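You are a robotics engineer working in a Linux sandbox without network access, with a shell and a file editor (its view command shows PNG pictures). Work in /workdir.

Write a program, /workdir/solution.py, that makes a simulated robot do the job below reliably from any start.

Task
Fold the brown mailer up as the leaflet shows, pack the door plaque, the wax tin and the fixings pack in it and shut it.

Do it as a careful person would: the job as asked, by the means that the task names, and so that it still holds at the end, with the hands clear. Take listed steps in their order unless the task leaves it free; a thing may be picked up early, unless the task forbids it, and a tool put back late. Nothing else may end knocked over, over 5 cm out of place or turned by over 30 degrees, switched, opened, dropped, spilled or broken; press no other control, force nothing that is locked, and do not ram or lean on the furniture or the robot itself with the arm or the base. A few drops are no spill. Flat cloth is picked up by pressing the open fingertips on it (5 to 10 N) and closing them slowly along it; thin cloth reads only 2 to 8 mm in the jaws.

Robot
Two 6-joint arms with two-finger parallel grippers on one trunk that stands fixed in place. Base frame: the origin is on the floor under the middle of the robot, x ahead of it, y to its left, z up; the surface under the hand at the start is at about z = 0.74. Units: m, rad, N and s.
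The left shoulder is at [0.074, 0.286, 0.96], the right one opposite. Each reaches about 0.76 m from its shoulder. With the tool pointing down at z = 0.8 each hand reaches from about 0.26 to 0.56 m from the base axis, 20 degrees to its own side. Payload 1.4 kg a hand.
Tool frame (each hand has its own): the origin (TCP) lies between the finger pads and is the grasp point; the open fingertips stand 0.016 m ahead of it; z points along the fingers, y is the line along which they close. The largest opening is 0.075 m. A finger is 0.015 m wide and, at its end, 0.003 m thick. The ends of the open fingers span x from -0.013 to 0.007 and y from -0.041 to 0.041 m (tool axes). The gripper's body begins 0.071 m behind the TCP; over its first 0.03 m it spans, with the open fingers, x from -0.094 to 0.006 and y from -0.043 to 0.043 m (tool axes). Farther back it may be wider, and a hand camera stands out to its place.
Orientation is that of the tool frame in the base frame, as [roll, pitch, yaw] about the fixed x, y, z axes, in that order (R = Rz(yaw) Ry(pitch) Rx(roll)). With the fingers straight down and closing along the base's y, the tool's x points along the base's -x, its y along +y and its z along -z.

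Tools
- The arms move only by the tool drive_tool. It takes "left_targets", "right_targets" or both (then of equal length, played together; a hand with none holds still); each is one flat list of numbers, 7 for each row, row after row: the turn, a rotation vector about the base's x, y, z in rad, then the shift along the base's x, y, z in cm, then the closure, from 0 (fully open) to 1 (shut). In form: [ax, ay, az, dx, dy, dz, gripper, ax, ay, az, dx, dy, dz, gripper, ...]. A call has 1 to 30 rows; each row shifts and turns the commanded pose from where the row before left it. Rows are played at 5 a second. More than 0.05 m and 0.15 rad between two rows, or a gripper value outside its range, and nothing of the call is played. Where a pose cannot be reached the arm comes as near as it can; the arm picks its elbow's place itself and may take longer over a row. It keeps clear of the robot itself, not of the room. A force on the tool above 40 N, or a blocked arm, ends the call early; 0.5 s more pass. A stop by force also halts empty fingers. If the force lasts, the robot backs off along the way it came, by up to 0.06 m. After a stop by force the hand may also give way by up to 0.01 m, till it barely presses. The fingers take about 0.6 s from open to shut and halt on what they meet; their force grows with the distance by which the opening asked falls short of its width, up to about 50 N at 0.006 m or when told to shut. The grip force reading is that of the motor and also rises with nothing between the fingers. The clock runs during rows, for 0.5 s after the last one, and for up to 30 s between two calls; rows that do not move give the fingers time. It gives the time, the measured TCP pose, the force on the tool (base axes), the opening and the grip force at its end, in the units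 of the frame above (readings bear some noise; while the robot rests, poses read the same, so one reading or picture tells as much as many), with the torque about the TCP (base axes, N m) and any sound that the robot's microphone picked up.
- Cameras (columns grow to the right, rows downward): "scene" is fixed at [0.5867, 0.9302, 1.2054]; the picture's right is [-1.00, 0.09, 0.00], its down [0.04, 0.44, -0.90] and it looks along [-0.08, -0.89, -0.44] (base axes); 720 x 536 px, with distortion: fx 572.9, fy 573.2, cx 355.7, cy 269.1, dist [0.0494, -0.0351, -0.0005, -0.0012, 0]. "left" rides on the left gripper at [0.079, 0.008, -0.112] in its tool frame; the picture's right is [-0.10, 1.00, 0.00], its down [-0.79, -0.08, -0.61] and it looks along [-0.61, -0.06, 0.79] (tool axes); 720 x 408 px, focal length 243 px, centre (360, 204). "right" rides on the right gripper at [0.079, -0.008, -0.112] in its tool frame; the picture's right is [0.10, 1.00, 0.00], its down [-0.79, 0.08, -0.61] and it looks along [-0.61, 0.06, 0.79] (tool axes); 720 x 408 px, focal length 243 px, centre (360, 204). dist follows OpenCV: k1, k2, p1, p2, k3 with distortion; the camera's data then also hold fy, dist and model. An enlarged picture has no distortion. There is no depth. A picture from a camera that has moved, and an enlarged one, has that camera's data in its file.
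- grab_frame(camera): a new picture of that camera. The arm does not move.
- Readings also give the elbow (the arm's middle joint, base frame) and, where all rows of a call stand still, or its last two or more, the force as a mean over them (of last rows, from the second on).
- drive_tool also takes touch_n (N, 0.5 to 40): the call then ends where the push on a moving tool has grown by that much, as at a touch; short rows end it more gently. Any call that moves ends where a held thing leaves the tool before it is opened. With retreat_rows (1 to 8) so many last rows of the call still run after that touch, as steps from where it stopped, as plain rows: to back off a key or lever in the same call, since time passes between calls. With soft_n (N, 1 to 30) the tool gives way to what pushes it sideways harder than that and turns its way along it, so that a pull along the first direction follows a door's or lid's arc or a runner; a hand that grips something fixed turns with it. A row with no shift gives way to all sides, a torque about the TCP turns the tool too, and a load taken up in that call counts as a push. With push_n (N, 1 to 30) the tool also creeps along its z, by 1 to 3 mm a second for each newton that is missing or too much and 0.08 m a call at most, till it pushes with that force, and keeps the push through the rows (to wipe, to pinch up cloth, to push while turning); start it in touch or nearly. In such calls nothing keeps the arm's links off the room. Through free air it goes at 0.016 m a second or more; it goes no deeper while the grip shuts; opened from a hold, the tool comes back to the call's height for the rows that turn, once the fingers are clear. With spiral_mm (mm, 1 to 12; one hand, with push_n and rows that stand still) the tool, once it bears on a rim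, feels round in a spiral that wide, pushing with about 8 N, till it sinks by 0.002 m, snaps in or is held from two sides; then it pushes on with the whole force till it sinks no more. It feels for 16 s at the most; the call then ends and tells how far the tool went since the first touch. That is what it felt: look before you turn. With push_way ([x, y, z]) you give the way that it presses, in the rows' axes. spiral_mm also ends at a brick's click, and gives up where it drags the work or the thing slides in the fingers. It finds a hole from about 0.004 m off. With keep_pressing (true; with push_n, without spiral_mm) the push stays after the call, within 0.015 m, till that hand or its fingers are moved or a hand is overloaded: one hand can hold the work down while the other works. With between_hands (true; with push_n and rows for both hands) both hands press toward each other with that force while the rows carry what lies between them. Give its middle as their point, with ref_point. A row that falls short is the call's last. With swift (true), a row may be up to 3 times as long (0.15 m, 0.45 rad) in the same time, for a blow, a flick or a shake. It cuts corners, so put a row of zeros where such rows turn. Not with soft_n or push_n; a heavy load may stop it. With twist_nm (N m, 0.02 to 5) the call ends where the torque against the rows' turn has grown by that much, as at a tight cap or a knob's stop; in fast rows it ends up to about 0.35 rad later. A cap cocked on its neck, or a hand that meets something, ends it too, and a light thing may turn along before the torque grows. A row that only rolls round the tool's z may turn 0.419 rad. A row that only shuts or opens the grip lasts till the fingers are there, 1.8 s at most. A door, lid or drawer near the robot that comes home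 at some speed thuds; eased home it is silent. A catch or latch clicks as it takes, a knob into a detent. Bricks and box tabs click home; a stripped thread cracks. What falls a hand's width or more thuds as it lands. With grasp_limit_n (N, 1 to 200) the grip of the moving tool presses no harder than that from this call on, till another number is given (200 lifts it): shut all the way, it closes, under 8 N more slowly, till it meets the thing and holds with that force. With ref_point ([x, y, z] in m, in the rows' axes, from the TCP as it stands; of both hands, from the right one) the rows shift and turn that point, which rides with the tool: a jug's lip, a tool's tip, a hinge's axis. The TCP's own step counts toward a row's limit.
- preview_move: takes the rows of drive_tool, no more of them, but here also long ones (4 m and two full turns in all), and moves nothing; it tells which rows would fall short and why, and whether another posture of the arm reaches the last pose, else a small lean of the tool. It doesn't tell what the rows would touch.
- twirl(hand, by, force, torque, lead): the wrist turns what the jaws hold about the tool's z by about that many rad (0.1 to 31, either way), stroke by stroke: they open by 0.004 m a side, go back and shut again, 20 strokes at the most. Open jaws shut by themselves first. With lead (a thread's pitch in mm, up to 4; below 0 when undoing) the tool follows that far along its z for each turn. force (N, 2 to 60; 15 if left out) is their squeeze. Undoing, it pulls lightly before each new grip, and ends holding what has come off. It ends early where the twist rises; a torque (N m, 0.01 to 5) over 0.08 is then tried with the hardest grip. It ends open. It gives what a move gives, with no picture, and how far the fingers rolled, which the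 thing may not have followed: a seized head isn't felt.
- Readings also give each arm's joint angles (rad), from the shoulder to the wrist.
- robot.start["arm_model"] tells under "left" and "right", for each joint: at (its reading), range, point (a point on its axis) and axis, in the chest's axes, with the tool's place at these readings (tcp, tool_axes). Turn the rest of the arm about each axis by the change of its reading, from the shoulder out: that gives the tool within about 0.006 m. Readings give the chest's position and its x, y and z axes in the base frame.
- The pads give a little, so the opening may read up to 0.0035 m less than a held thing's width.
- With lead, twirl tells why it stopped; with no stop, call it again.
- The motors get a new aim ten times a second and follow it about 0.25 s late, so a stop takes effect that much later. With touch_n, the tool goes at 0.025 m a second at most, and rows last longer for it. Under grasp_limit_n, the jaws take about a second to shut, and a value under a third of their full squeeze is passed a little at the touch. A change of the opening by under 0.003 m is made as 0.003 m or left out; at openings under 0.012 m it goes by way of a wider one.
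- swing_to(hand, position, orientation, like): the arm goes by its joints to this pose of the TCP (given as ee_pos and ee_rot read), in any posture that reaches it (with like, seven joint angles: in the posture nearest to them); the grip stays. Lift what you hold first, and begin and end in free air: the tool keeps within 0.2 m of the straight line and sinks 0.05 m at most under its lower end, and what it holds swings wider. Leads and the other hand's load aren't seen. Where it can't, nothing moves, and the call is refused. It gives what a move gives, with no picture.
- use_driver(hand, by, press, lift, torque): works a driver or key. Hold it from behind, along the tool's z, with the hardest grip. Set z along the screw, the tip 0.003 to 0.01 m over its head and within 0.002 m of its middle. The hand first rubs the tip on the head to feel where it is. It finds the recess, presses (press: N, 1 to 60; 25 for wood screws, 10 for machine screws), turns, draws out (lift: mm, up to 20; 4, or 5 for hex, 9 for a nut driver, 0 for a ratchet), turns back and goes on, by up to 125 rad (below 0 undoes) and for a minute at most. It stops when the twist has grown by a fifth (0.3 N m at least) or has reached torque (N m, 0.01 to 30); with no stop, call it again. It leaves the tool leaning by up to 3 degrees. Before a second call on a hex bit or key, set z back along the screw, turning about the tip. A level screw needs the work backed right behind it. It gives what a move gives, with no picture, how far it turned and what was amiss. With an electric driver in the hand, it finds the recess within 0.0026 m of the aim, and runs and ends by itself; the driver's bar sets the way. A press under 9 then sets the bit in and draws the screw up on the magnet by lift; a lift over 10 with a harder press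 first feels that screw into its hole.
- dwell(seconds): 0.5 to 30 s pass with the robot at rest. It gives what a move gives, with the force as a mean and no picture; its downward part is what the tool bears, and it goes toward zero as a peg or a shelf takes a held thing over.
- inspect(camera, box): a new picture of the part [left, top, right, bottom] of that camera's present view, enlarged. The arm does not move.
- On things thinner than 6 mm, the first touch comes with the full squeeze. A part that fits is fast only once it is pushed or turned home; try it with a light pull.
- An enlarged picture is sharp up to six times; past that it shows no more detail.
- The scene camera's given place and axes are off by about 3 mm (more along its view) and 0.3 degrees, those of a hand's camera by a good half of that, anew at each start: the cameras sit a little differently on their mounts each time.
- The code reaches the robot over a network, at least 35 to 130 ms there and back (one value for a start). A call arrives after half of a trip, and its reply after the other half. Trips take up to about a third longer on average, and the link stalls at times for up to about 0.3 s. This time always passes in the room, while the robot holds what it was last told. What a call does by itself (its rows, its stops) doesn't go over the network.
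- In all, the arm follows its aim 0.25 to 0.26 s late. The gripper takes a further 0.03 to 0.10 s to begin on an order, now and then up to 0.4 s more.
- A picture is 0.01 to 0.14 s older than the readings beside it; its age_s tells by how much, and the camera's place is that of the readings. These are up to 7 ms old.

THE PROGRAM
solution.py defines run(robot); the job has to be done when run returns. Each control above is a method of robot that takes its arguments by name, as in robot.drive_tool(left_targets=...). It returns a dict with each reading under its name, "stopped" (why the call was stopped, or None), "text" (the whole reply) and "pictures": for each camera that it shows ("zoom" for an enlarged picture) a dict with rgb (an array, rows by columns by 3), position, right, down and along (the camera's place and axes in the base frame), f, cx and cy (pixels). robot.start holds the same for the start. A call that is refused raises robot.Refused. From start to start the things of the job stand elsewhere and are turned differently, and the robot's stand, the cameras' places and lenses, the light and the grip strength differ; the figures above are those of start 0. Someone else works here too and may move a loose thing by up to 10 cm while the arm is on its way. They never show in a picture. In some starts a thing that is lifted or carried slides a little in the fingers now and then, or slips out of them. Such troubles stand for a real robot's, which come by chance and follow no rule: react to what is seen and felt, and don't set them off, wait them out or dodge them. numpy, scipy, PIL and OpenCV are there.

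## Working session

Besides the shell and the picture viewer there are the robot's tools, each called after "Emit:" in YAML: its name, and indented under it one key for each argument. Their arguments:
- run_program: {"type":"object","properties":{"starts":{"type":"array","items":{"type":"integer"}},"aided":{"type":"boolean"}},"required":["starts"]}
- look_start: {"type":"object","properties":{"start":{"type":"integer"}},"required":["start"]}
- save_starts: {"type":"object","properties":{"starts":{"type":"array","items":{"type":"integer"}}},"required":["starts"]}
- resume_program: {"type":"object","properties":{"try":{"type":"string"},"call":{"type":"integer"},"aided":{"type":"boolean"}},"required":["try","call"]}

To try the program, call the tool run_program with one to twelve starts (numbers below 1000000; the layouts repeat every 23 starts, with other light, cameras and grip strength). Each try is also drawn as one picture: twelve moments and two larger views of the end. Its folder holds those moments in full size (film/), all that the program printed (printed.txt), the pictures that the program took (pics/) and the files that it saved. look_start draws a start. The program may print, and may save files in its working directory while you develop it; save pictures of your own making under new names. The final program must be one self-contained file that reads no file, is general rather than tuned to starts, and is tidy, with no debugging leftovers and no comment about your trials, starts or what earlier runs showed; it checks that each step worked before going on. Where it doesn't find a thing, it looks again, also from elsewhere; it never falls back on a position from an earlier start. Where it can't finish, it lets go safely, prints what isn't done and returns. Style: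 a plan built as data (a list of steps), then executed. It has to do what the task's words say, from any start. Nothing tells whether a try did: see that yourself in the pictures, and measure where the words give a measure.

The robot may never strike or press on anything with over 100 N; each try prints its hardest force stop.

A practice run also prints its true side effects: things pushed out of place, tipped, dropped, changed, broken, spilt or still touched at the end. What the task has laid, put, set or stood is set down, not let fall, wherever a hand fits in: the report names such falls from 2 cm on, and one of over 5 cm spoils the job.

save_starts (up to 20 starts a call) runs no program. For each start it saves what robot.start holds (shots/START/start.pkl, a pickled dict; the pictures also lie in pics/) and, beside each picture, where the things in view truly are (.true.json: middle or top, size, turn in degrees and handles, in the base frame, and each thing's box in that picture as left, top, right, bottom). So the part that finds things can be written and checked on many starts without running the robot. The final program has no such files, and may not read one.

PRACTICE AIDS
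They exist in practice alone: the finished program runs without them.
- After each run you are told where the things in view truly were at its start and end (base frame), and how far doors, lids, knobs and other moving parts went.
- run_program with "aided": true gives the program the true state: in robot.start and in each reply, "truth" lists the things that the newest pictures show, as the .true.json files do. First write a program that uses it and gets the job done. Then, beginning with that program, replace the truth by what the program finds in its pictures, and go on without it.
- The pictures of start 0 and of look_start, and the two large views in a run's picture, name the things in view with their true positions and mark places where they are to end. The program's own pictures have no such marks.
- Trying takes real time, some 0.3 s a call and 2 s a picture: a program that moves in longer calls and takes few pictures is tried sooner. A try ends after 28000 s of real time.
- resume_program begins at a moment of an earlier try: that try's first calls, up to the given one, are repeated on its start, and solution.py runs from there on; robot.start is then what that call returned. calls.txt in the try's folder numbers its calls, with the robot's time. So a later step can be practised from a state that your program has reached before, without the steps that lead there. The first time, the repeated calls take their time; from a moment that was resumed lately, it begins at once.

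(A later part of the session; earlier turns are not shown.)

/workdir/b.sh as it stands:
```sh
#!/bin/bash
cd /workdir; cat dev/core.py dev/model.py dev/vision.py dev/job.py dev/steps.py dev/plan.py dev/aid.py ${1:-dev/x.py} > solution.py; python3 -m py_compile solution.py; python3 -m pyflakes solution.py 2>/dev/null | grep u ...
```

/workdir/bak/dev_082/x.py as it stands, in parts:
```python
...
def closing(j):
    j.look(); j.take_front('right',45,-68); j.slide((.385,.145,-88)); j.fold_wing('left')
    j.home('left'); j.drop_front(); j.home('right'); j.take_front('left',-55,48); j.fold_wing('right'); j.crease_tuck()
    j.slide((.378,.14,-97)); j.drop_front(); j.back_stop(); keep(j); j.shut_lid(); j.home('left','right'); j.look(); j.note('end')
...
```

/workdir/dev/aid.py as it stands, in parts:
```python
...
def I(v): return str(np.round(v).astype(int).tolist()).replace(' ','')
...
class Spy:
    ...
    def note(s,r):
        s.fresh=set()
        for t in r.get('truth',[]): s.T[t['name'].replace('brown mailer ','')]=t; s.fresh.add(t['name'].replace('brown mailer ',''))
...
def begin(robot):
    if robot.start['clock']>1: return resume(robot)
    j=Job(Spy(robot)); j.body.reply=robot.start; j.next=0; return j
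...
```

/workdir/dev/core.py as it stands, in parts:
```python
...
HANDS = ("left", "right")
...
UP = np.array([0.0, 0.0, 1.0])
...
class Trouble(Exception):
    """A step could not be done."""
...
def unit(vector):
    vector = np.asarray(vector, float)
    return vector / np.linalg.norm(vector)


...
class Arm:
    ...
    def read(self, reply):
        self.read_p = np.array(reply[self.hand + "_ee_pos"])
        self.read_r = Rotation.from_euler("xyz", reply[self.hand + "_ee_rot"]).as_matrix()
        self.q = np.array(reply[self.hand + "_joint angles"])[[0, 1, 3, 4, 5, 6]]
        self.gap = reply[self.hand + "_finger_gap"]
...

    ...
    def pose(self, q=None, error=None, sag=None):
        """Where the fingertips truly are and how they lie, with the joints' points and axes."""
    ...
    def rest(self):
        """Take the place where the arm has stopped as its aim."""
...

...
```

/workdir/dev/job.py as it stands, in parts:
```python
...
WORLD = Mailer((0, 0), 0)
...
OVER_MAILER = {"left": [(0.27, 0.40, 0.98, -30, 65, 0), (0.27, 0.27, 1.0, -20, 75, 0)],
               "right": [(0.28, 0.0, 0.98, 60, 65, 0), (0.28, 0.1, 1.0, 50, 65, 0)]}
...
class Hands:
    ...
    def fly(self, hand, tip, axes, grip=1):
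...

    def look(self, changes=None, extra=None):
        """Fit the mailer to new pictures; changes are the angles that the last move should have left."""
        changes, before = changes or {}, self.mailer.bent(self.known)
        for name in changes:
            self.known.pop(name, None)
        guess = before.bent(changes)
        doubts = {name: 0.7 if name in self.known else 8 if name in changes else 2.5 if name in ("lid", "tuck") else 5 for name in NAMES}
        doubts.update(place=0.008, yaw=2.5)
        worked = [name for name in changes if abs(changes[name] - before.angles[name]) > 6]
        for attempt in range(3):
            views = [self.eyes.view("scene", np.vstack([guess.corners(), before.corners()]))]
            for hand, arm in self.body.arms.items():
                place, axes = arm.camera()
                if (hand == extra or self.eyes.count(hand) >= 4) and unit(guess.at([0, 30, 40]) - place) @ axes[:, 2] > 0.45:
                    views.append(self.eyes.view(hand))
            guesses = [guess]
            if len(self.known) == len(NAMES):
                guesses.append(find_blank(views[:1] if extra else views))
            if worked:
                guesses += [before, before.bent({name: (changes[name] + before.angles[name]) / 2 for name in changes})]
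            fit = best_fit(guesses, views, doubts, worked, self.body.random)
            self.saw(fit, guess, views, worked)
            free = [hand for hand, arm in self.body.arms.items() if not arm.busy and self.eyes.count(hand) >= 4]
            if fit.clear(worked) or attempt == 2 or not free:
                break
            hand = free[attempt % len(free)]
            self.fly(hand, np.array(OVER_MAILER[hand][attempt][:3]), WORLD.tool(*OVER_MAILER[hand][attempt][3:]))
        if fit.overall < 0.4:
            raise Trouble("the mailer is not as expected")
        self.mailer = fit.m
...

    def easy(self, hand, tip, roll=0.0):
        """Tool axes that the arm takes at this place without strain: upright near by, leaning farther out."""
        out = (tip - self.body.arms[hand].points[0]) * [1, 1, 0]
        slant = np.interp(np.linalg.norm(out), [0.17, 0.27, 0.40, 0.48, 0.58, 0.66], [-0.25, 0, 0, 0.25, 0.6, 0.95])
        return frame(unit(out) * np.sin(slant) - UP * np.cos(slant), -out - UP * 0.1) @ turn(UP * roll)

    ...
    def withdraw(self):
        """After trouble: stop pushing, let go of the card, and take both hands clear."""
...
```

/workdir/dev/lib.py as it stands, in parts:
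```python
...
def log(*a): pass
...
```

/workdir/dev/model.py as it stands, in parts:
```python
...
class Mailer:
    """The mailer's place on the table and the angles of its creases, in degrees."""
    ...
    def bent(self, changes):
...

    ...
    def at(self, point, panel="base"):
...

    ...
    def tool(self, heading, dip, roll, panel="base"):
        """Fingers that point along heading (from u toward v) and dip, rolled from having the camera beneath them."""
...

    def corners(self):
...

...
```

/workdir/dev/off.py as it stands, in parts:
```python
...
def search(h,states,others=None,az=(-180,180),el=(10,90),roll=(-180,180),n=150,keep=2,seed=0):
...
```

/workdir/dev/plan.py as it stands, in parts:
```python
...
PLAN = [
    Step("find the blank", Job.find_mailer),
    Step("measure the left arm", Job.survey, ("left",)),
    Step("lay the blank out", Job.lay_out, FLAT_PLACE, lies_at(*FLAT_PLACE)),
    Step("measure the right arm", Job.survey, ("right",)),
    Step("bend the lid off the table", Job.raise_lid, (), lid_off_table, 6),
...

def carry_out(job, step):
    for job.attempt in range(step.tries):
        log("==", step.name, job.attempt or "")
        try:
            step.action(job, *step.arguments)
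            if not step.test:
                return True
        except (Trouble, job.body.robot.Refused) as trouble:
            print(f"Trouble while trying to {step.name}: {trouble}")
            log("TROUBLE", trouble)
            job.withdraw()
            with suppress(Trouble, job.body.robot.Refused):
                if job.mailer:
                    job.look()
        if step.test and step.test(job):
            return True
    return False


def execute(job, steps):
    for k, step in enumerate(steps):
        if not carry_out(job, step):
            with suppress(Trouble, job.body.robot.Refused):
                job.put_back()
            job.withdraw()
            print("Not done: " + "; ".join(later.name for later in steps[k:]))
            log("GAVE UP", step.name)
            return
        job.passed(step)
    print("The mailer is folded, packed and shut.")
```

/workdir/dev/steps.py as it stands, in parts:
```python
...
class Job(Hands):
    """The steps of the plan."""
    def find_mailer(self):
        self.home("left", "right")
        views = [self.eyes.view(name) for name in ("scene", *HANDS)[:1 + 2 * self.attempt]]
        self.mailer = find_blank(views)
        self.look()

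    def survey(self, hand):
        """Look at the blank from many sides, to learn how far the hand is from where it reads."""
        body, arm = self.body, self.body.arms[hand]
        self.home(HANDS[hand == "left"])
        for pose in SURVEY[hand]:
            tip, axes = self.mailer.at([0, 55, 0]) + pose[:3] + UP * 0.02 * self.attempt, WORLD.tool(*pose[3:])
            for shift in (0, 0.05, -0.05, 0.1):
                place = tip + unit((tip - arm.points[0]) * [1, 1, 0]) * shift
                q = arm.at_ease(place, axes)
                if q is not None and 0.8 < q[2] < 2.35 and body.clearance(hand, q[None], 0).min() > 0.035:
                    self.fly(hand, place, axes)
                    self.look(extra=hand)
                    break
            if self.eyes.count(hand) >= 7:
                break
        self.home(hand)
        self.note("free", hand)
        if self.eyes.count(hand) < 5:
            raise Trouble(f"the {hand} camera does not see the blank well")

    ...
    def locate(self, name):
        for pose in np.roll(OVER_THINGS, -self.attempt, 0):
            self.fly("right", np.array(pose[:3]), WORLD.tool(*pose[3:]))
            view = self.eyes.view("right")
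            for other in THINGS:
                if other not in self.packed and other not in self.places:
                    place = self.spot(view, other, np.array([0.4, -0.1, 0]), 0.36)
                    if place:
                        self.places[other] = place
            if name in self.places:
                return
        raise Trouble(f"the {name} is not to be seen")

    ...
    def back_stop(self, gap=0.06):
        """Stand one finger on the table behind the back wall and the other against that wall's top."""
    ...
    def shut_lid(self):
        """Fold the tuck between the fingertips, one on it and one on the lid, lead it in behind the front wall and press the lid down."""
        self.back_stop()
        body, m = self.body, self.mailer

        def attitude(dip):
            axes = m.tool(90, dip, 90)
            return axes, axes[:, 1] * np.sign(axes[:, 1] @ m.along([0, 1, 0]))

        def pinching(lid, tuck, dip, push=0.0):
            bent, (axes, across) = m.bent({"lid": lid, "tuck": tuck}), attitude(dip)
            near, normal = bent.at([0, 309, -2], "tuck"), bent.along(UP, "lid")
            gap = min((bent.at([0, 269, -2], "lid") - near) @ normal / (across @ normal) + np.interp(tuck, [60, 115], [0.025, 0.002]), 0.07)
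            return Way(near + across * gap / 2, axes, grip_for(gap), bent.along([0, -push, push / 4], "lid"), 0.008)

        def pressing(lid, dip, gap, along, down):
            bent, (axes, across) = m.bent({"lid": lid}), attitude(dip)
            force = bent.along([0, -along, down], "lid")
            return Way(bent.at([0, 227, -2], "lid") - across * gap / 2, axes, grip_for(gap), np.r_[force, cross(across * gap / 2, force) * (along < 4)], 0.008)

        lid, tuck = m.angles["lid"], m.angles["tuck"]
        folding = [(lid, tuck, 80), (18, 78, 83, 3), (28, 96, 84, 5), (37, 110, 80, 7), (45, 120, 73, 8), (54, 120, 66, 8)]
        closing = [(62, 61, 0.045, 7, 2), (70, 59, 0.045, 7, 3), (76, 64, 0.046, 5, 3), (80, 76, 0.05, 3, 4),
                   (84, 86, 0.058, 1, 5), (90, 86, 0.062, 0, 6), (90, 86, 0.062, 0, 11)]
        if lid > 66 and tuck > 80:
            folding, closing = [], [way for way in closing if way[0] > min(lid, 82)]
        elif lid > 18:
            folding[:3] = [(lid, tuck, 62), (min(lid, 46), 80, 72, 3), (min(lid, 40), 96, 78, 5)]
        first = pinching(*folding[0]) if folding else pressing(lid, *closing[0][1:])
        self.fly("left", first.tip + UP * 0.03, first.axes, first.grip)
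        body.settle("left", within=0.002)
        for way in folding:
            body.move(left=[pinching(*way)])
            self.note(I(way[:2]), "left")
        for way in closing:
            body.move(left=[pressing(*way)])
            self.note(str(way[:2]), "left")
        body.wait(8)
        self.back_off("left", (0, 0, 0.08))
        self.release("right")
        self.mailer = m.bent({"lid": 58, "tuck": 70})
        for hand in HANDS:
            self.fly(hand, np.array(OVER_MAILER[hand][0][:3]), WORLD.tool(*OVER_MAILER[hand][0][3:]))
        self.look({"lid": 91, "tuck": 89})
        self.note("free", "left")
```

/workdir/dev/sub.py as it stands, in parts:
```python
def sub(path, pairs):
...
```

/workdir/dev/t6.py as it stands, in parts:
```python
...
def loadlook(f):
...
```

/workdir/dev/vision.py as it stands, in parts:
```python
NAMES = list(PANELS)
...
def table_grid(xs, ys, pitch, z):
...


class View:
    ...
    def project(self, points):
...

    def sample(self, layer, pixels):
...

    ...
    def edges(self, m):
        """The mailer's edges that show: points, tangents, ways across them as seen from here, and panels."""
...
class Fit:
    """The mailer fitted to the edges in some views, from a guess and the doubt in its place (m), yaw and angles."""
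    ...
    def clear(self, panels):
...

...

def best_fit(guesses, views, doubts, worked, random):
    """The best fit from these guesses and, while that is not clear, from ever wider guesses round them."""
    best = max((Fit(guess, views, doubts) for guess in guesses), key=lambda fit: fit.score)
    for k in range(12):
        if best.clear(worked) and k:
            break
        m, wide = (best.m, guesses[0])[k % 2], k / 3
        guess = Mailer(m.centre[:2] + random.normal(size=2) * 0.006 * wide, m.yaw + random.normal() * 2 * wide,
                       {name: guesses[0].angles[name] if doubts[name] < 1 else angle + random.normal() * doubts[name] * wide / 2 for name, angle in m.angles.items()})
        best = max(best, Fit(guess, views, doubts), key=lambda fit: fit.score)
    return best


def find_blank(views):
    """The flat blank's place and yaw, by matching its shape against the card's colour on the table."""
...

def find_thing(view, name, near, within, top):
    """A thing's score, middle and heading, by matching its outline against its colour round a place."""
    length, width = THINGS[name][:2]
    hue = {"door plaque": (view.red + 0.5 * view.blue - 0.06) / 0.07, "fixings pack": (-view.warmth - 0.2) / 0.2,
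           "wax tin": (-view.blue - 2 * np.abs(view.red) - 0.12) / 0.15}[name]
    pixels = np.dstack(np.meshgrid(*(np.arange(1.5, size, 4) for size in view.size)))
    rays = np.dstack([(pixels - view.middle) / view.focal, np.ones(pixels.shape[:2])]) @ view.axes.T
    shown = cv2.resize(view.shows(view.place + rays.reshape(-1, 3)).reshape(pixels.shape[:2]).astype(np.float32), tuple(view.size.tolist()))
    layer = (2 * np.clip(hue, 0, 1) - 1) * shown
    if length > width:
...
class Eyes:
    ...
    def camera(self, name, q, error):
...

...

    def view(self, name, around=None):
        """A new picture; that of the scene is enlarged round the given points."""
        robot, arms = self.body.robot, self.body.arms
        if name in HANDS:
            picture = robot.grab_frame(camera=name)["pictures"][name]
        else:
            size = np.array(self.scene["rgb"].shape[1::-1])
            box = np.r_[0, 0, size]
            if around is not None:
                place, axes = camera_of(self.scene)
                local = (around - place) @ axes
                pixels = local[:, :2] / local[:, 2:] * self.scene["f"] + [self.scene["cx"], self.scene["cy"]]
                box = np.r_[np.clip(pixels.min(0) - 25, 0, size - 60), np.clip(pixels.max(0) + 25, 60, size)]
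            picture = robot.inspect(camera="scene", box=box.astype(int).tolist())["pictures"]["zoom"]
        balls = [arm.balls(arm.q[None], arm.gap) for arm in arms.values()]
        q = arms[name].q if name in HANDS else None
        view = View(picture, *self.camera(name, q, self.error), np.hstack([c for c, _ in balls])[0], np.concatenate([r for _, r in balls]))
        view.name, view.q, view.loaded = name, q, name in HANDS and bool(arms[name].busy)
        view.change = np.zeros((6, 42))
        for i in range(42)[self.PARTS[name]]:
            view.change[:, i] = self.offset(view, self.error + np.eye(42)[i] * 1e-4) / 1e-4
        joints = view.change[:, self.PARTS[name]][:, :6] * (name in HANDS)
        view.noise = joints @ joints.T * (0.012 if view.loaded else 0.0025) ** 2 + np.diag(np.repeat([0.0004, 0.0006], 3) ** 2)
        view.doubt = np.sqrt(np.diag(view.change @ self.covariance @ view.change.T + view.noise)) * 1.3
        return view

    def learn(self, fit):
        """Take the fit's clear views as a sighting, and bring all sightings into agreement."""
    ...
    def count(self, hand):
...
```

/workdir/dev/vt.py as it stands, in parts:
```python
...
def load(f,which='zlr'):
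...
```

```bash
cd /workdir && sed -n 96,106p runs/087_start65/calls.txt | cut -c1-260; ls runs/087_start65/pics | tr '\n' ' ' | cut -c1-600
```

```text
96 150.7 s drive_tool
97 152.1 s drive_tool
98 152.2 s inspect
99 157.0 s drive_tool
100 157.8 s swing_to
101 158.9 s dwell
102 159.9 s drive_tool
103 161.7 s drive_tool
104 162.5 s swing_to
105 163.3 s swing_to
106 166.0 s drive_tool
000_left.json 000_left.png 000_right.json 000_right.png 000_scene.json 000_scene.png 006_zoom.json 006_zoom.png 007_zoom.json 007_zoom.png 010_zoom.json 010_zoom.png 011_left.json 011_left.png 015_zoom.json 015_zoom.png 019_zoom.json 019_zoom.png 020_left.json 020_left.png 025_zoom.json 025_zoom.png 026_left.json 026_left.png 030_zoom.json 030_zoom.png 031_left.json 031_left.png 035_zoom.json 035_zoom.png 036_left.json 036_left.png 040_zoom.json 040_zoom.png 041_left.json 041_left.png 045_zoom.json 045_zoom.png 046_left.json 046_left.png 057_zoom.json 057_zoom.png 058_left.json 058_left.png 06
```

```bash
cd /workdir && for d in runs/083_* runs/086_* runs/087_*; do echo -n "${d#runs/} "; grep -v "stops so far" $d/log.txt | awk '/== shut the lid 1/{exit} /== shut the lid/{p=1} p' | python3 -c "
import sys,re
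o=[]
for l in sys.stdin:
    if 'SABOT' in l: o.append('SAB'+l.split()[1])
    m=re.search(r't\d+ (\[\d+,\d+\]|\(\d+, \d+\)) L(\S+) e(\S+).*?gap([\d.]+)/(\d+)',l)
    if m and re.search(r'^\[(37|45|54)|\(62',m.group(1)):
        a=re.search(r'lid=(\d+)',l); b=re.search(r'tuck=(\d+)',l)
        o.append((a.group(1) if a else '?')+'/'+(b.group(1) if b else '?')+' g'+m.group(4)[:2]+'/'+m.group(5))
print(' | '.join(o))"; done
```

```text
083_start23 63/114 g43/2
083_start26 65/110 g44/3
086_start41 64/111 g44/2
086_start42 62/116 g43/2
086_start43 
086_start44 62/112 g43/3
086_start45 62/114 g44/2
086_start47 63/113 g44/2
086_start48 
086_start52 64/113 g43/3
086_start57 64/112 g44/3
086_start58 57/124 g45/2
086_start62 65/113 g43/2
086_start63 
087_start46 SAB10 | 39/98 g49/2 | 51/103 g43/3 | 59/104 g43/2 | 59/104 g44/4
087_start53 SAB16 | 23/87 g48/0 | 15/108 g46/2 | 16/117 g43/3 | 17/124 g43/4
087_start59 SAB16 | 41/92 g49/2 | 52/94 g44/3 | 59/94 g44/2 | 65/94 g44/2
087_start60 SAB16 | 42/91 g49/2 | 53/94 g42/2 | 62/90 g46/1 | 69/90 g43/2
087_start61 44/98 g49/1 | 50/105 g43/2 | 59/107 g43/2 | 65/108 g43/3
087_start65 SAB16 | 41/90 g49/2 | 52/96 g42/3 | 59/96 g43/2 | 65/95 g43/3
087_start66 42/102 g48/0 | 48/112 g42/2 | 53/119 g44/0 | 59/119 g45/2
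087_start71 40/104 g48/1 | 46/113 g44/2 | 55/116 g44/1 | 61/117 g44/2
087_start72 42/102 g48/1 | 48/111 g44/2 | 56/112 g44/2 | 63/112 g44/2
087_start73 40/104 g49/0 | 48/114 g43/1 | 56/115 g43/2 | 62/116 g43/3
087_start74 SAB10 | 38/99 g48/2 | 49/104 g43/3 | 57/104 g44/3 | 59/105 g43/2
087_start86 SAB10 | 42/99 g46/2 | 52/102 g44/2 | 59/102 g44/2 | 59/103 g44/4
```

```bash
cd /workdir && mkdir -p bak/dev_087 && cp dev/*.py bak/dev_087/ && cat dev/lib.py dev/sub.py dev/dry2.py | cut -c1-260
```

```text
import pickle,glob,sys,re
src=''.join(open(f'/workdir/dev/{n}.py').read() for n in('core','model','vision','job','steps','plan'))
def log(*a): pass
def record(*a): pass
exec(src)
np.set_printoptions(suppress=True,linewidth=200,precision=2)
def mkview(raw,**k):
    p=dict(raw[0]); p['rgb']=cv2.imdecode(p['jpg'],1); v=View(p,*raw[1:]); v.rgb=p['rgb']; v.__dict__.update(k); return v
def outline(v,im,name,c,h,col):
    L,W=THINGS[name][:2]
    P=np.array([[1,1],[1,-1],[-1,-1],[-1,1]])*[L/2,W/2] if L>W else np.c_[np.cos(np.arange(0,6.28,.3)),np.sin(np.arange(0,6.28,.3))]*W/2
    P=np.c_[P,np.zeros(len(P))]@turn(UP*h).T+c+UP*THICK/2
    cv2.polylines(im,[np.round(v.project(P)*16).astype(np.int32)],True,col,1,cv2.LINE_AA,4)
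def grid(I,n,path='/workdir/v/a.jpg'):
    I=list(I)+[I[0]*0]*(-len(I)%n);cv2.imwrite(path,np.vstack([np.hstack(I[i:i+n]) for i in range(0,len(I),n)]))
def sub(path, pairs):
    s=open(path).read()
    for a,b in pairs:
        assert s.count(a)==1,(path,a,s.count(a))
        s=s.replace(a,b)
    open(path,'w').write(s)
__name__='x'
exec(open('/workdir/dev/dry.py').read())
mode=sys.argv[1]; lays=eval(sys.argv[2])
def spot(j,view,name,near,within,least=0):
    t=j.T[name]; return np.array(t['centre'])+j.shift_.get(name,0),np.radians(t['yaw'])
Job.spot=spot; Eyes.view=lambda *a:None; Job.overhang=lambda *a:0.0
def log(*a):
    if a[0]=='grasp' and (a[2]=='left' or a[4]!=28): G.append(' '.join(map(str,a[1:6])))
_mv=Body.move
def move(b,squeeze=None,**p):
    if squeeze==14: b.arms[next(iter(p))].stop=THINGS[CUR[0][9:]][1]
    _mv(b,squeeze,**p)
    for a in b.arms.values():
        if a.grip<1: a.stop=0
Body.move=move
for k in lays:
    j=newjob(k,k%23); CUR[:]='',{}; G=[]; S.clear(); t=time.time()
    if mode=='lay':
        j.mailer,m=None,j.mailer; j.home(*HANDS); j.mailer=m
        runsteps(j,PLAN[1:4],f'k{k}'); G=[j.eyes.count(h) for h in HANDS]
    else:
        j.shift_={n:np.r_[j.rng.uniform(-.07,.07,2),0]*(k>=23) for n in THINGS}
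        j.known=dict(j.known,front=88,back=88,**{f'{s} {p}':v for s in SIDES for p,v in(('outer',89),('top',81),('inner',99),('front ear',90),('back ear',90))})
        j.mailer=Mailer(BOX_PLACE[:2],BOX_PLACE[2],j.known); j.home(*HANDS)
        if not runsteps(j,[s for s in PLAN if s.action==Job.pack],f'k{k}'): print({n:spot(j,0,n,0,0)[0] for n in THINGS})
    print(k,f'{time.time()-t:.0f}s',G,*[f"{n[:4]}.{n.split()[-1][:4]}:{x}={min(v):.0f}" for n,d in S.items() for x,v in d.items() if min(v)<8 and not x.startswith('zone')])
```

```bash
cd /workdir && cat > /tmp/ed1.py <<'E'
import sys; sys.path.insert(0,'dev')
from sub import sub
sub('dev/job.py',[
('''    def look(self, changes=None, extra=None):
        """Fit the mailer to new pictures; changes are the angles that the last move should have left."""
''','''    def look(self, changes=None, extra=None, mishaps=()):
        """Fit the mailer to new pictures; changes are the angles that the last move should have left, mishaps others that it may have."""
'''),
('''        for attempt in range(3):
            views = [self.eyes.view("scene"''','''        mishaps = list(mishaps) or [{name: before.angles[name] + (changes[name] - before.angles[name]) * part for name in changes} for part in (0, 0.5) if worked]
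        for attempt in range(3):
            views = [self.eyes.view("scene"'''),
('''            guesses = [guess]
            if len(self.known) == len(NAMES):
                guesses.append(find_blank(views[:1] if extra else views))
            if worked:
                guesses += [before, before.bent({name: (changes[name] + before.angles[name]) / 2 for name in changes})]
            fit = best_fit(guesses, views, doubts, worked, self.body.random)
''','''            guesses = [guess] + [guess.bent(mishap) for mishap in mishaps]
            if len(self.known) == len(NAMES):
                guesses.append(find_blank(views[:1] if extra else views))
            fit = best_fit(guesses, views, doubts, worked, self.body.random)
            if np.linalg.norm(fit.m.centre - guess.centre) > 0.012 or abs(fit.m.yaw - guess.yaw) > 4:
                rivals = [Fit(Mailer(fit.m.centre, fit.m.yaw, {**guess.angles, **angles}), views, doubts) for angles in [changes, *mishaps]]
                fit = max(fit, *rivals, key=lambda fit: fit.score)
'''),
])
sub('dev/steps.py',[
('''        self.back_stop()
        body, m = self.body, self.mailer
''','''        self.back_stop()
        body, seen = self.body, self.mailer
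        lid, tuck = seen.angles["lid"], seen.angles["tuck"]
        # A lid that has been down once yields more, so the hand leads it by some millimetres.
        m = Mailer(seen.at([0, 2 if lid < 30 else 12 + 5 * self.attempt, 0]), seen.yaw, seen.angles)
'''),
('''        lid, tuck = m.angles["lid"], m.angles["tuck"]
        folding = [''','''        folding = ['''),
('''        first = pinching(*folding[0]) if folding else pressing(lid, *closing[0][1:])
        self.fly("left", first.tip + UP * 0.03, first.axes, first.grip)
''','''        first = pinching(*folding[0]) if folding else pressing(lid, *closing[0][1:])
        self.fly("left", first.tip + UP * 0.03, first.axes, first.grip)
'''),
('''        self.mailer = m.bent({"lid": 58, "tuck": 70})
''','''        self.mailer = seen.bent({"lid": 58, "tuck": 70})
'''),
('''        self.look({"lid": 91, "tuck": 89})
''','''        self.look({"lid": 91, "tuck": 89}, mishaps=[{"lid": lid, "tuck": tuck} for lid, tuck in ((75, 80), (56, 52), (28, 65), (3, 65))])
'''),
])
E
python3 /tmp/ed1.py && cat > dev/e13.py <<'E'
_bs=Job.back_stop
def bs(j):
    _bs(j)
    if j.attempt==0 and j.sab:
        m=j.mailer; j.mailer=Mailer(m.at([0,-j.sab,0]),m.yaw,m.angles); log('SABOTAGE',j.sab)
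Job.back_stop=bs
def run(robot):
    j=begin(robot); j.sab=18; execute(j,PLAN[j.next:])
E
./b.sh dev/e13.py; cat > /tmp/t7.py <<'E'
exec(open('/workdir/dev/lib.py').read())
exec(open('/workdir/dev/t6.py').read().split('if __name__')[0].split('\n',1)[1]) if 0 else None
E
cat dev/t6.py; grep SAVED runs/087_start59/log.txt | tail -2
```

```text
exec(open('/workdir/dev/lib.py').read())
def loadlook(f):
    d=pickle.load(open(f,'rb')); V=[mkview(raw,name=n,doubt=db,loaded=l,q=q) for n,raw,db,l,q in d['views']]
    return d,V,*[Mailer(*d[k]) for k in('m','fit','guess')]
def draw(m,v,w=480):
    im=np.ascontiguousarray(v.rgb[:,:,::-1].astype('u1')); P=v.edges(m)[0]
    for x in v.project(P): cv2.circle(im,tuple(int(t) for t in np.round(x*16)),18,(0,255,0),-1,cv2.LINE_AA,4)
    s=min(w/im.shape[1],w*.75/im.shape[0]); im=cv2.resize(im,None,fx=s,fy=s,interpolation=cv2.INTER_AREA)
    o=np.zeros((w*3//4,w,3),'u1'); o[:im.shape[0],:im.shape[1]]=im[:w*3//4,:w]; return o
if __name__=='__main__':
    I=[]
    for f in sys.argv[1:]:
        d,V,m,fit,g=loadlook(f); I+=[draw(fit,v) for v in V]+[draw(fit,V[0])*0]*(3-len(V))
    grid(I,3)
SAVED 562
SAVED 570
```

```bash
cd /workdir && cat > /tmp/t7.py <<'E'
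__name__='x'
exec(open('/workdir/dev/t6.py').read())
import os
fs=[]
for d in sorted(glob.glob('runs/087_*')+glob.glob('runs/086_*')):
    L=sorted(glob.glob(d+'/look*.pkl'))
    if set(pickle.load(open(L[-1],'rb'))['worked'])=={'lid','tuck'}: fs.append(L[-1])
for f in fs:
    d,V,m,fit,g=loadlook(f)
    doubts={n:0.7 if n in d['known'] else 8 if n in('lid','tuck') else 5 for n in NAMES}; doubts.update(place=.008,yaw=2.5)
    R=[Fit(Mailer(fit.centre,fit.yaw,{**g.angles,'lid':a,'tuck':b}),V,doubts) for a,b in((91,89),(75,80),(56,52),(28,65),(3,65))]
    print(f[5:16],'true',round(m.angles['lid']),len(V),' '.join(f"{r.m.angles['lid']:.0f}:{r.score:.0f}/{r.support['lid']:.2f}" for r in R))
E
python3 /tmp/t7.py
```

```text
086_start41 true 91 3 92:128/0.82 90:147/0.79 58:52/0.74 25:47/0.02 3:46/0.01
086_start42 true 91 3 89:108/0.77 89:114/0.79 77:51/0.75 25:33/0.01 11:41/0.00
086_start44 true 91 3 91:127/0.83 92:134/0.84 43:65/0.72 21:46/0.04 -3:53/0.01
086_start45 true 91 3 92:108/0.82 93:111/0.82 64:43/0.70 27:23/0.01 12:47/0.00
086_start47 true 91 3 91:91/0.78 91:105/0.78 77:44/0.71 32:41/0.00 -5:44/0.04
086_start52 true 91 3 91:83/0.77 91:81/0.82 72:35/0.74 31:27/0.03 -2:27/0.00
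086_start57 true 91 3 91:103/0.77 91:112/0.76 77:47/0.72 25:41/0.02 -2:44/0.25
086_start58 true 91 3 91:126/0.82 91:140/0.81 50:57/0.73 31:44/0.00 1:42/0.03
086_start62 true 91 3 91:120/0.78 91:124/0.77 40:61/0.74 25:57/0.00 23:56/0.00
087_start46 true 91 3 90:125/0.73 91:126/0.72 35:17/0.02 35:22/0.10 3:11/0.00
087_start53 true 4 3 90:142/0.36 90:135/0.37 63:62/0.31 5:199/0.46 5:206/0.46
087_start59 true 56 3 89:95/0.68 89:107/0.68 55:159/0.69 40:29/0.23 -3:14/0.01
087_start60 true 56 3 89:96/0.68 89:87/0.67 55:149/0.65 40:25/0.23 3:4/0.00
087_start61 true 91 3 91:144/0.73 92:143/0.73 56:61/0.65 38:61/0.12 8:43/0.08
087_start65 true 56 3 90:96/0.71 92:83/0.71 56:142/0.70 40:53/0.55 7:21/0.01
087_start66 true 91 3 91:135/0.76 91:145/0.76 51:60/0.64 36:48/0.55 -9:33/0.01
087_start71 true 91 3 92:91/0.68 91:85/0.58 50:34/0.51 36:27/0.40 11:16/0.00
087_start72 true 91 3 97:93/0.77 92:99/0.75 52:46/0.62 37:40/0.48 14:20/0.00
087_start73 true 91 3 94:123/0.76 91:128/0.72 50:66/0.66 36:60/0.55 -2:34/0.01
087_start74 true 91 3 91:127/0.72 91:125/0.73 51:55/0.61 36:42/0.11 -0:28/0.00
087_start86 true 91 3 94:120/0.67 89:105/0.62 57:53/0.54 38:34/0.14 -9:33/0.00
```

Emit:
resume_program:
  try: "087_start59"
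  call: 570
  aided: true

```text
start 59: the program ran to its end; ended at 1315 s after 182 calls; force stops 0; side effects: none; picture: runs/088_start59/film.png
truly, at the start (base frame, m): brown mailer middle [0.406, 0.168, 0.741], turned -61.0 degrees; door plaque middle [0.515, -0.184, 0.765], turned 91.0 degrees; brown mailer inside top [0.41, 0.17, 0.743], turned -61.0 degrees; wax tin middle [0.435, -0.181, 0.765], turned 88.0 degrees; fixings pack middle [0.355, -0.178, 0.765], turned 83.0 degrees; brown mailer front wall middle [0.316, 0.119, 0.741], turned to 0.0 degrees (shut 90.0, open 0.0); brown mailer left front ear middle [0.252, 0.238, 0.741], turned to -0.0 degrees (shut 90.0, open 0.0); brown mailer right front ear middle [0.382, 0.001, 0.741], turned to -0.0 degrees (shut 90.0, open 0.0); brown mailer left outer wall middle [0.336, 0.295, 0.741], turned to 0.0 degrees (shut 90.0, open 0.0); brown mailer right outer wall middle [0.476, 0.041, 0.741], turned to 0.0 degrees (shut 90.0, open 0.0); brown mailer left wall top middle [0.317, 0.33, 0.741], turned to 0.0 degrees (shut 90.0, open 0.0); brown mailer back wall middle [0.497, 0.218, 0.741], turned to -0.0 degrees (shut 90.0, open 0.0); brown mailer right wall top middle [0.495, 0.006, 0.741], turned to 0.0 degrees (shut 90.0, open 0.0); brown mailer left inner wall middle [0.298, 0.365, 0.741], turned to 0.0 degrees (shut 90.0, open 0.0); brown mailer left back ear middle [0.43, 0.335, 0.741], turned to 0.0 degrees (shut 90.0, open 0.0); brown mailer right back ear middle [0.56, 0.098, 0.741], turned to 0.0 degrees (shut 90.0, open 0.0)
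truly, at the end (base frame, m): brown mailer middle [0.294, 0.308, 0.808], turned -146.0 degrees; door plaque middle [0.345, 0.331, 0.793], turned -52.0 degrees; brown mailer inside top [0.295, 0.306, 0.804], turned -146.0 degrees; wax tin middle [0.293, 0.296, 0.768], turned 34.0 degrees; fixings pack middle [0.244, 0.263, 0.775], turned -52.0 degrees; brown mailer left front ear middle [0.401, 0.337, 0.844], turned to 89.6 degrees (shut 90.0, open 0.0); brown mailer front wall middle [0.314, 0.278, 0.875], turned to 90.0 degrees (shut 90.0, open 0.0); brown mailer left outer wall middle [0.404, 0.338, 0.808], turned to 89.7 degrees (shut 90.0, open 0.0); brown mailer left inner wall middle [0.399, 0.333, 0.808], turned to 97.5 degrees (shut 90.0, open 0.0); order board middle [0.435, -0.181, 0.748], turned 88.0 degrees; brown mailer left back ear middle [0.401, 0.337, 0.772], turned to 89.6 degrees (shut 90.0, open 0.0); brown mailer left wall top middle [0.422, 0.305, 0.808], turned to 81.9 degrees (shut 90.0, open 0.0); brown mailer right front ear middle [0.226, 0.22, 0.844], turned to 89.6 degrees (shut 90.0, open 0.0); brown mailer back wall middle [0.314, 0.277, 0.741], turned to 89.9 degrees (shut 90.0, open 0.0); brown mailer right inner wall middle [0.231, 0.22, 0.808], turned to 97.3 degrees (shut 90.0, open 0.0); brown mailer right outer wall middle [0.224, 0.217, 0.808], turned to 89.7 degrees (shut 90.0, open 0.0)
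truly, parts that move: brown mailer front wall turns from 90 (shut) to 0 (open) degrees: 0 at the start, 0 to 129.2 on the way, 90 at the end; brown mailer left front ear turns from 90 (shut) to 0 (open) degrees: -0 at the start, -0 to 138.5 on the way, 89.6 at the end; brown mailer right front ear turns from 90 (shut) to 0 (open) degrees: -0 at the start, -0 to 144.4 on the way, 89.6 at the end; brown mailer left outer wall turns from 90 (shut) to 0 (open) degrees: 0 at the start, 0 to 90.3 on the way, 89.7 at the end; brown mailer right outer wall turns from 90 (shut) to 0 (open) degrees: 0 at the start, 0 to 89.9 on the way, 89.7 at the end; brown mailer left wall top turns from 90 (shut) to 0 (open) degrees: 0 at the start, 0 to 99.1 on the way, 81.9 at the end; brown mailer back wall turns from 90 (shut) to 0 (open) degrees: -0 at the start, -0 to 149.8 on the way, 89.9 at the end; brown mailer right wall top turns from 90 (shut) to 0 (open) degrees: 0 at the start, 0 to 98.2 on the way, 82.1 at the end
Trouble while trying to shut the lid: the mailer is not as expected
Trouble while trying to shut the lid: the mailer is not as expected
Trouble while trying to shut the lid: the mailer is not as expected
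Trouble while trying to shut the lid: the mailer is not as expected
Not done: shut the lid; take the hands clear
```

```bash
cd /workdir && cut -c1-140 runs/088_start59/log.txt | sed 's/R[WTI]=[0-9]*//g; s/L[WTI]=[0-9]*//g' | head -60
```

```text
FROM 087_start59/state570.pkl
== shut the lid 
   see#578 0.69 s144/190 l97/149 r60/86  err [-3,-1] 0.2 
#578 t1024 free R[8,77,20] e[5,1,-6] F[4,-2,12] gap58.8/0N | front=90 back=90 lid=-6  | 382,144,-96.1  
SABOTAGE 18
#582 t1035 [-6,63] L[-3,59,232] e[-4,-4,1] F[0,1,3] gap61.7/1N | back=90 lid=-7 tuck=77   | 382,144,-96.0 tilt1 
#583 t1037 [18,78] L[0,0,196] e[-1,1,-3] F[0,2,3] gap58.8/0N | back=91 lid=11 tuck=85   | 382,144,-96.0  
#584 t1039 [28,96] L[1,-7,190] e[0,12,20] F[0,-2,13] gap55.8/0N | back=91 lid=15 tuck=85   | 382,144,-96.0  
#585 t1040 [37,110] L[0,5,186] e[0,33,37] F[-1,-3,16] gap48.9/1N | back=90 lid=16 tuck=97   | 382,144,-96.0 tilt2 
#586 t1042 [45,120] L[1,19,183] e[0,52,49] F[-2,-3,15] gap43.9/3N | back=90 lid=13 tuck=113   | 382,144,-96.0 tilt2 
#587 t1043 [54,120] L[1,14,178] e[0,55,58] F[-3,-3,14] gap44.1/4N | back=90 lid=13 tuck=119   | 382,144,-96.0  
#588 t1044 (62, 61) L[2,8,170] e[2,55,64] F[-2,-1,10] gap43.8/3N | back=90 lid=14 tuck=125   | 382,143,-96.0  
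#589 t1045 (70, 59) L[4,-42,96] e[4,10,2] F[0,1,1] gap43.4/0N | front=90 back=90 lid=1  | 382,143,-96.0  
#590 t1046 (76, 64) L[4,-46,89] e[4,10,2] F[-1,0,1] gap46.4/0N | front=90 back=90 lid=1 | 382,143,-96.0  
#591 t1047 (80, 76) L[3,-57,81] e[3,4,-4] F[-1,0,0] gap49.4/0N | front=90 back=90 lid=1 | 382,143,-96.0  
#592 t1048 (84, 86) L[0,-75,74] e[0,-7,-9] F[-1,-2,0] gap58.2/0N | front=90 back=90 lid=1 | 382,143,-96.0  
#593 t1050 (90, 86) L[-1,-85,64] e[-1,-15,-10] F[0,-1,1] gap62.1/0N | front=90 back=90 lid=1 | 382,143,-96.0  
#594 t1050 (90, 86) L[0,-95,57] e[-1,-24,-17] F[1,0,1] gap62.1/0N | front=90 back=90  | 383,143,-96.0  
   see#604 0.13 s30/176 l11/91 r6/93 lid=80~0.08 tuck=72~0.13 err [61,7] 27.9 back+9 lid+77
   see#609 0.13 s33/181 l8/92 r7/97 lid=69~0.08 tuck=81~0.13 err [73,7] 32.5 back+18 lid+67 tuck+12
   see#614 0.15 s34/179 l9/90 r9/78 lid=95~0.01 tuck=97~0.46 err [64,9] 28.9 lid+92 tuck+27
TROUBLE the mailer is not as expected
   see#622 0.13 s29/175 r3/63  err [52,36] 29.3 lid+63 tuck+3 RW-6
   see#627 0.48 s103/179 l33/101 r28/52  err [-2,-3] -0.4 
   see#632 0.17 s39/199 l14/94 r4/42  err [40,2] 19.2 back+8 lid+57
== shut the lid 1
   see#640 0.15 s25/135 l6/81 r4/7  err [-28,-223] 48.2 front+15 back+10 lid+63 tuck+11 RW+10
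   see#645 0.16 s25/146 l11/89 r5/8  err [-26,-168] 55.2 front+7 back+10 lid+61 tuck+12
   see#650 0.11 s29/179 l0/94 r3/17  err [40,-193] 54.2 front-10 back+13 lid+62 tuck+4 LW-4
TROUBLE the mailer is not as expected
   see#660 0.11 s23/184 r7/75  err [76,-162] 47.3 front+6 back+16
   see#665 0.14 s36/212 l11/133 r12/76  err [-12,-113] 67.7 
   see#670 0.08 s21/182 l0/93 r7/55  err [70,-164] 48.0 
== shut the lid 2
   see#678 0.07 s16/182 l2/88 r3/21  err [71,-164] 38.3 back+10 lid+66 tuck+13 RW-8
   see#683 0.17 s32/171 l15/88 r3/14  err [-2,-161] 68.0 front+4 back+7 lid+63 tuck+10
   see#688 0.11 s29/177 l0/94 r2/11  err [39,-194] 54.5 front-9 back+13 lid+62 tuck+7
TROUBLE the mailer is not as expected
   see#698 0.13 s28/193 r8/80  err [89,-162] 49.7 front-4 back+19
   see#703 0.09 s25/189 l2/95 r5/59  err [41,-154] 39.8 
   see#708 0.08 s22/176 l0/86 r4/67  err [74,-163] 52.2 RW+9
== shut the lid 3
   see#716 0.16 s26/163 l15/85 r3/13  err [-1,-166] 67.9 front+4 back+9 lid+61 tuck+13
   see#721 0.11 s24/172 l4/87 r5/43  err [62,-173] 68.0 back+25 lid+59 tuck+7 RW+6
   see#726 0.11 s29/176 l0/97 r3/19  err [40,-195] 54.5 back+13 lid+61 tuck+7 LW-4
TROUBLE the mailer is not as expected
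   see#736 0.12 s28/185 r6/77  err [89,-163] 49.5 front+5 back+19
   see#741 0.09 s27/192 l0/96 r8/84  err [93,-167] 50.9 front-9
   see#746 0.08 s23/183 l0/92 r5/64  err [77,-162] 49.9 RW+3
GAVE UP shut the lid
```

```bash
cd /workdir && cat > /tmp/ed2.py <<'E'
import sys; sys.path.insert(0,'dev')
from sub import sub
sub('dev/vision.py',[
('''def find_thing(view, name, near, within, top):
''','''def search(views, m):
    """Places round m to which the mailer may have been moved: there its outline parts the card's colour from the rest."""
    shifts, found = table_grid((-0.14, 0.15), (-0.14, 0.15), 0.014, 0).reshape(-1, 3), []
    for yaw in m.yaw + np.arange(-40, 41, 8):
        score = np.zeros(len(shifts))
        for view in views:
            points, _, across, _ = view.edges(Mailer(m.centre, yaw, m.angles))
            for offset, weight in ((-0.008, 1), (0.008, -0.6)) if len(points) else ():
                warmth = view.sample(view.warmth, view.project(points + across * offset + shifts[:, None]))
                score += weight * np.clip(warmth / 0.1 - 2, 0, 1).mean(1) * np.sqrt(len(points))
        found.append((score.max(), yaw, *shifts[score.argmax()]))
    return [Mailer(m.centre + shift, yaw, m.angles) for _, yaw, *shift in sorted(found)[-4:]]


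def find_thing(view, name, near, within, top):
''')])
E
python3 /tmp/ed2.py; cat > /tmp/t8.py <<'E'
__name__='x'
exec(open('/workdir/dev/t6.py').read())
import time
rng=np.random.default_rng(1)
fs=sorted(glob.glob('runs/087_start6[16]/look*.pkl')); fs=[f for f in fs if int(f[-8:-4])>110][::3]
ok=0
for f in fs:
    d,V,m,fit,g=loadlook(f)
    doubts={n:0.7 if n in d['known'] else 8 if n in d['worked'] else 2.5 if n in('lid','tuck') else 5 for n in NAMES}; doubts.update(place=.008,yaw=2.5)
    a=rng.uniform(0,6.28); g2=Mailer(g.centre[:2]+.09*np.array([np.cos(a),np.sin(a)]),g.yaw+rng.uniform(-25,25),g.angles)
    t=time.time(); G=search(V,g2); t1=time.time()-t
    r=best_fit(G,V,doubts,d['worked'],rng); e=np.linalg.norm(r.m.centre-fit.centre)*1000; ok+=e<4
    print(f[14:-4],len(V),f'{t1:.1f}s',[round(np.linalg.norm(x.centre-fit.centre)*1000) for x in G],f'{r.overall:.2f} {e:.0f} {r.m.yaw-fit.yaw:.0f}')
print(ok,len(fs))
E
python3 /tmp/t8.py
```

```text
61/look0117 3 0.5s [76, 23, 41, 10] 0.70 0 -0
61/look0132 3 0.3s [76, 18, 37, 4] 0.71 0 0
61/look0153 3 0.2s [48, 55, 27, 6] 0.71 0 0
61/look0199 3 0.3s [65, 84, 53, 4] 0.70 0 -0
61/look0240 3 0.5s [30, 15, 14, 1] 0.68 0 -0
61/look0278 3 0.2s [53, 26, 6, 10] 0.67 0 0
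61/look0313 3 0.6s [23, 23, 27, 6] 0.69 0 0
61/look0341 3 0.6s [27, 27, 13, 15] 0.67 0 -0
61/look0370 2 0.4s [13, 2, 15, 2] 0.73 0 -0
61/look0445 3 0.3s [17, 15, 15, 4] 0.70 0 -0
61/look0513 2 0.2s [28, 4, 10, 28] 0.70 0 -0
61/look0532 3 0.4s [16, 14, 6, 6] 0.72 0 -0
61/look0564 3 0.3s [81, 28, 13, 5] 0.73 0 -0
61/look0608 3 0.3s [18, 4, 4, 4] 0.65 0 -0
66/look0137 3 0.3s [21, 87, 44, 2] 0.73 0 -0
66/look0183 3 0.4s [28, 28, 17, 3] 0.75 0 0
66/look0221 3 0.6s [45, 31, 18, 18] 0.70 0 0
66/look0271 3 0.4s [78, 21, 15, 12] 0.73 0 -0
66/look0297 3 0.5s [33, 19, 6, 6] 0.71 0 0
66/look0321 3 0.5s [17, 16, 28, 6] 0.69 0 -0
66/look0363 3 0.2s [24, 4, 36, 4] 0.64 1 -0
66/look0441 3 0.3s [15, 15, 15, 1] 0.68 0 0
66/look0478 2 0.2s [40, 11, 11, 5] 0.71 0 -0
66/look0505 3 0.3s [8, 12, 12, 8] 0.66 0 -0
66/look0534 3 0.4s [22, 12, 6, 9] 0.67 0 0
25 25
```

```bash
cd /workdir && cat > /tmp/ed3.py <<'E'
import sys,re; sys.path.insert(0,'dev')
from sub import sub
s=open('dev/job.py').read()
a=s.index('    def look(self'); b=s.index('    def easy(self')
s=s[:a]+'''    def look(self, changes=None, mishaps=(), through=()):
        """Fit the mailer to new pictures, and to more from elsewhere while the fit is not clear.

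        changes are the angles that the last move should have left, mishaps others that it may have left;
        through names hands whose cameras count although their arms are not measured yet."""
        changes, before = changes or {}, self.mailer.bent(self.known)
        for name in changes:
            self.known.pop(name, None)
        guess, worked = before.bent(changes), [name for name in changes if abs(changes[name] - before.angles[name]) > 6]
        mishaps = mishaps or [{name: before.angles[name] * (1 - part) + changes[name] * part for name in changes} for part in (0, 0.5) if worked]
        doubts = {name: 0.7 if name in self.known else 8 if name in changes else 2.5 if name in ("lid", "tuck") else 5 for name in NAMES}
        doubts.update(place=0.008, yaw=2.5)
        for attempt in range(3):
            views = [self.eyes.view("scene", np.vstack([guess.corners(), before.corners()]), 25 + 40 * attempt)]
            for hand, arm in self.body.arms.items():
                place, axes = arm.camera()
                if (hand in through or self.eyes.count(hand) >= 4) and unit(guess.at([0, 30, 40]) - place) @ axes[:, 2] > 0.45:
                    views.append(self.eyes.view(hand))
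            guesses = [guess] + [guess.bent(mishap) for mishap in mishaps]
            if len(self.known) == len(NAMES):
                guesses.append(find_blank(views[:1] if through and not attempt else views))
            fit = best_fit(guesses, views, doubts, worked, self.body.random)
            if not fit.clear([]):
                fit = best_of(fit, best_fit(search(views, guess), views, doubts, worked, self.body.random))
            if np.linalg.norm(fit.m.centre - guess.centre) > 0.012 or abs(fit.m.yaw - guess.yaw) > 4:
                fit = best_of(fit, *(Fit(Mailer(fit.m.centre, fit.m.yaw, guess.bent(angles).angles), views, doubts) for angles in [changes, *mishaps]))
            self.saw(fit, guess, views, worked)
            free = [hand for hand, arm in self.body.arms.items() if not arm.busy]
            if fit.clear(worked) or attempt == 2 or (fit.clear([]) and not free):
                break
            if free:
                through = (*through, free[attempt % len(free)])
                self.look_from(through[-1], OVER_MAILER[through[-1]][attempt])
        if fit.overall < 0.4:
            raise Trouble("the mailer is not as expected")
        self.mailer = fit.m
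        if fit.clear([]):
            self.eyes.learn(fit)

    def look_from(self, hand, pose):
        self.fly(hand, np.array(pose[:3]), WORLD.tool(*pose[3:]))

'''+s[b:]
open('dev/job.py','w').write(s)
sub('dev/vision.py',[
('''def best_fit(guesses, views, doubts, worked, random):''','''def best_of(*fits):
    return max(fits, key=lambda fit: fit.score)


def best_fit(guesses, views, doubts, worked, random):'''),
('''    best = max((Fit(guess, views, doubts) for guess in guesses), key=lambda fit: fit.score)
''','''    best = best_of(*(Fit(guess, views, doubts) for guess in guesses))
'''),
('''        best = max(best, Fit(guess, views, doubts), key=lambda fit: fit.score)
''','''        best = best_of(best, Fit(guess, views, doubts))
'''),
('''    def view(self, name, around=None):
        """A new picture; that of the scene is enlarged round the given points."""''','''    def view(self, name, around=None, margin=25):
        """A new picture; that of the scene is enlarged round the given points, with a margin in pixels."""'''),
('pixels.min(0) - 25, 0, size - 60), np.clip(pixels.max(0) + 25,','pixels.min(0) - margin, 0, size - 60), np.clip(pixels.max(0) + margin,'),
])
sub('dev/steps.py',[
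('''        views = [self.eyes.view(name) for name in ("scene", *HANDS)[:1 + 2 * self.attempt]]
        self.mailer = find_blank(views)
''','''        self.mailer = find_blank([self.eyes.view("scene")])
'''),
('self.look(extra=hand)','self.look(through=(hand,))'),
('''            self.fly("right", np.array(pose[:3]), WORLD.tool(*pose[3:]))
''','''            self.look_from("right", pose)
'''),
('''            self.fly(hand, np.array(OVER_MAILER[hand][0][:3]), WORLD.tool(*OVER_MAILER[hand][0][3:]))
''','''            self.look_from(hand, OVER_MAILER[hand][0])
'''),
('''        self.look({"lid": 91, "tuck": 89}, mishaps=[''','''        self.look({"lid": 91, "tuck": 89}, ['''),
('''            self.note(I(way[:2]), "left")
''','''            self.note(I(way[:2]), "left")
            if arm.pose()[0][2] > arm.pose(arm.aim)[0][2] + 0.016:
                raise Trouble("the lid does not come down")
'''),
('''        body, seen = self.body, self.mailer
''','''        body, seen, arm = self.body, self.mailer, self.body.arms["left"]
'''),
])
s=open('dev/plan.py').read()
a=s.index('def carry_out'); b=s.index('def execute')
s=s[:a]+'''def carry_out(job, step):
    """Try a step till it is done. After trouble the hands go clear, and the mailer is looked at before they go on."""
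    shaken = False
    for job.attempt in range(step.tries):
        log("==", step.name, job.attempt or "")
        try:
            if shaken and job.mailer:
                job.look()
                if step.test and step.test(job):
                    return True
            shaken = False
            step.action(job, *step.arguments)
            if not step.test or step.test(job):
                return True
        except (Trouble, job.body.robot.Refused) as trouble:
            print(f"Trouble while trying to {step.name}: {trouble}")
            log("TROUBLE", trouble)
            job.withdraw()
            shaken = True
    return False


'''+s[b:]
open('dev/plan.py','w').write(s)
E
python3 /tmp/ed3.py; grep -n "extra" dev/dry.py dev/aid.py dev/steps.py dev/job.py; sed -i 's/j.sab=18/j.sab=15/' dev/e13.py; ./b.sh dev/e13.py
```

```text
dev/dry.py:34:    b.worst=0; x=_tr(b,*a); put('miss'+a[0][0].upper()+str(next(f.lineno for f in traceback.extract_stack()[::-1] if f.name not in('trace','move','<listcomp>','<dictcomp>'))-OFF),.015-b.worst); return x
dev/dry.py:36:def look(j,changes=None,extra=None):
dev/dry.py:42:    if extra: j.eyes.sightings.append(([SimpleNamespace(name=extra)],))
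```

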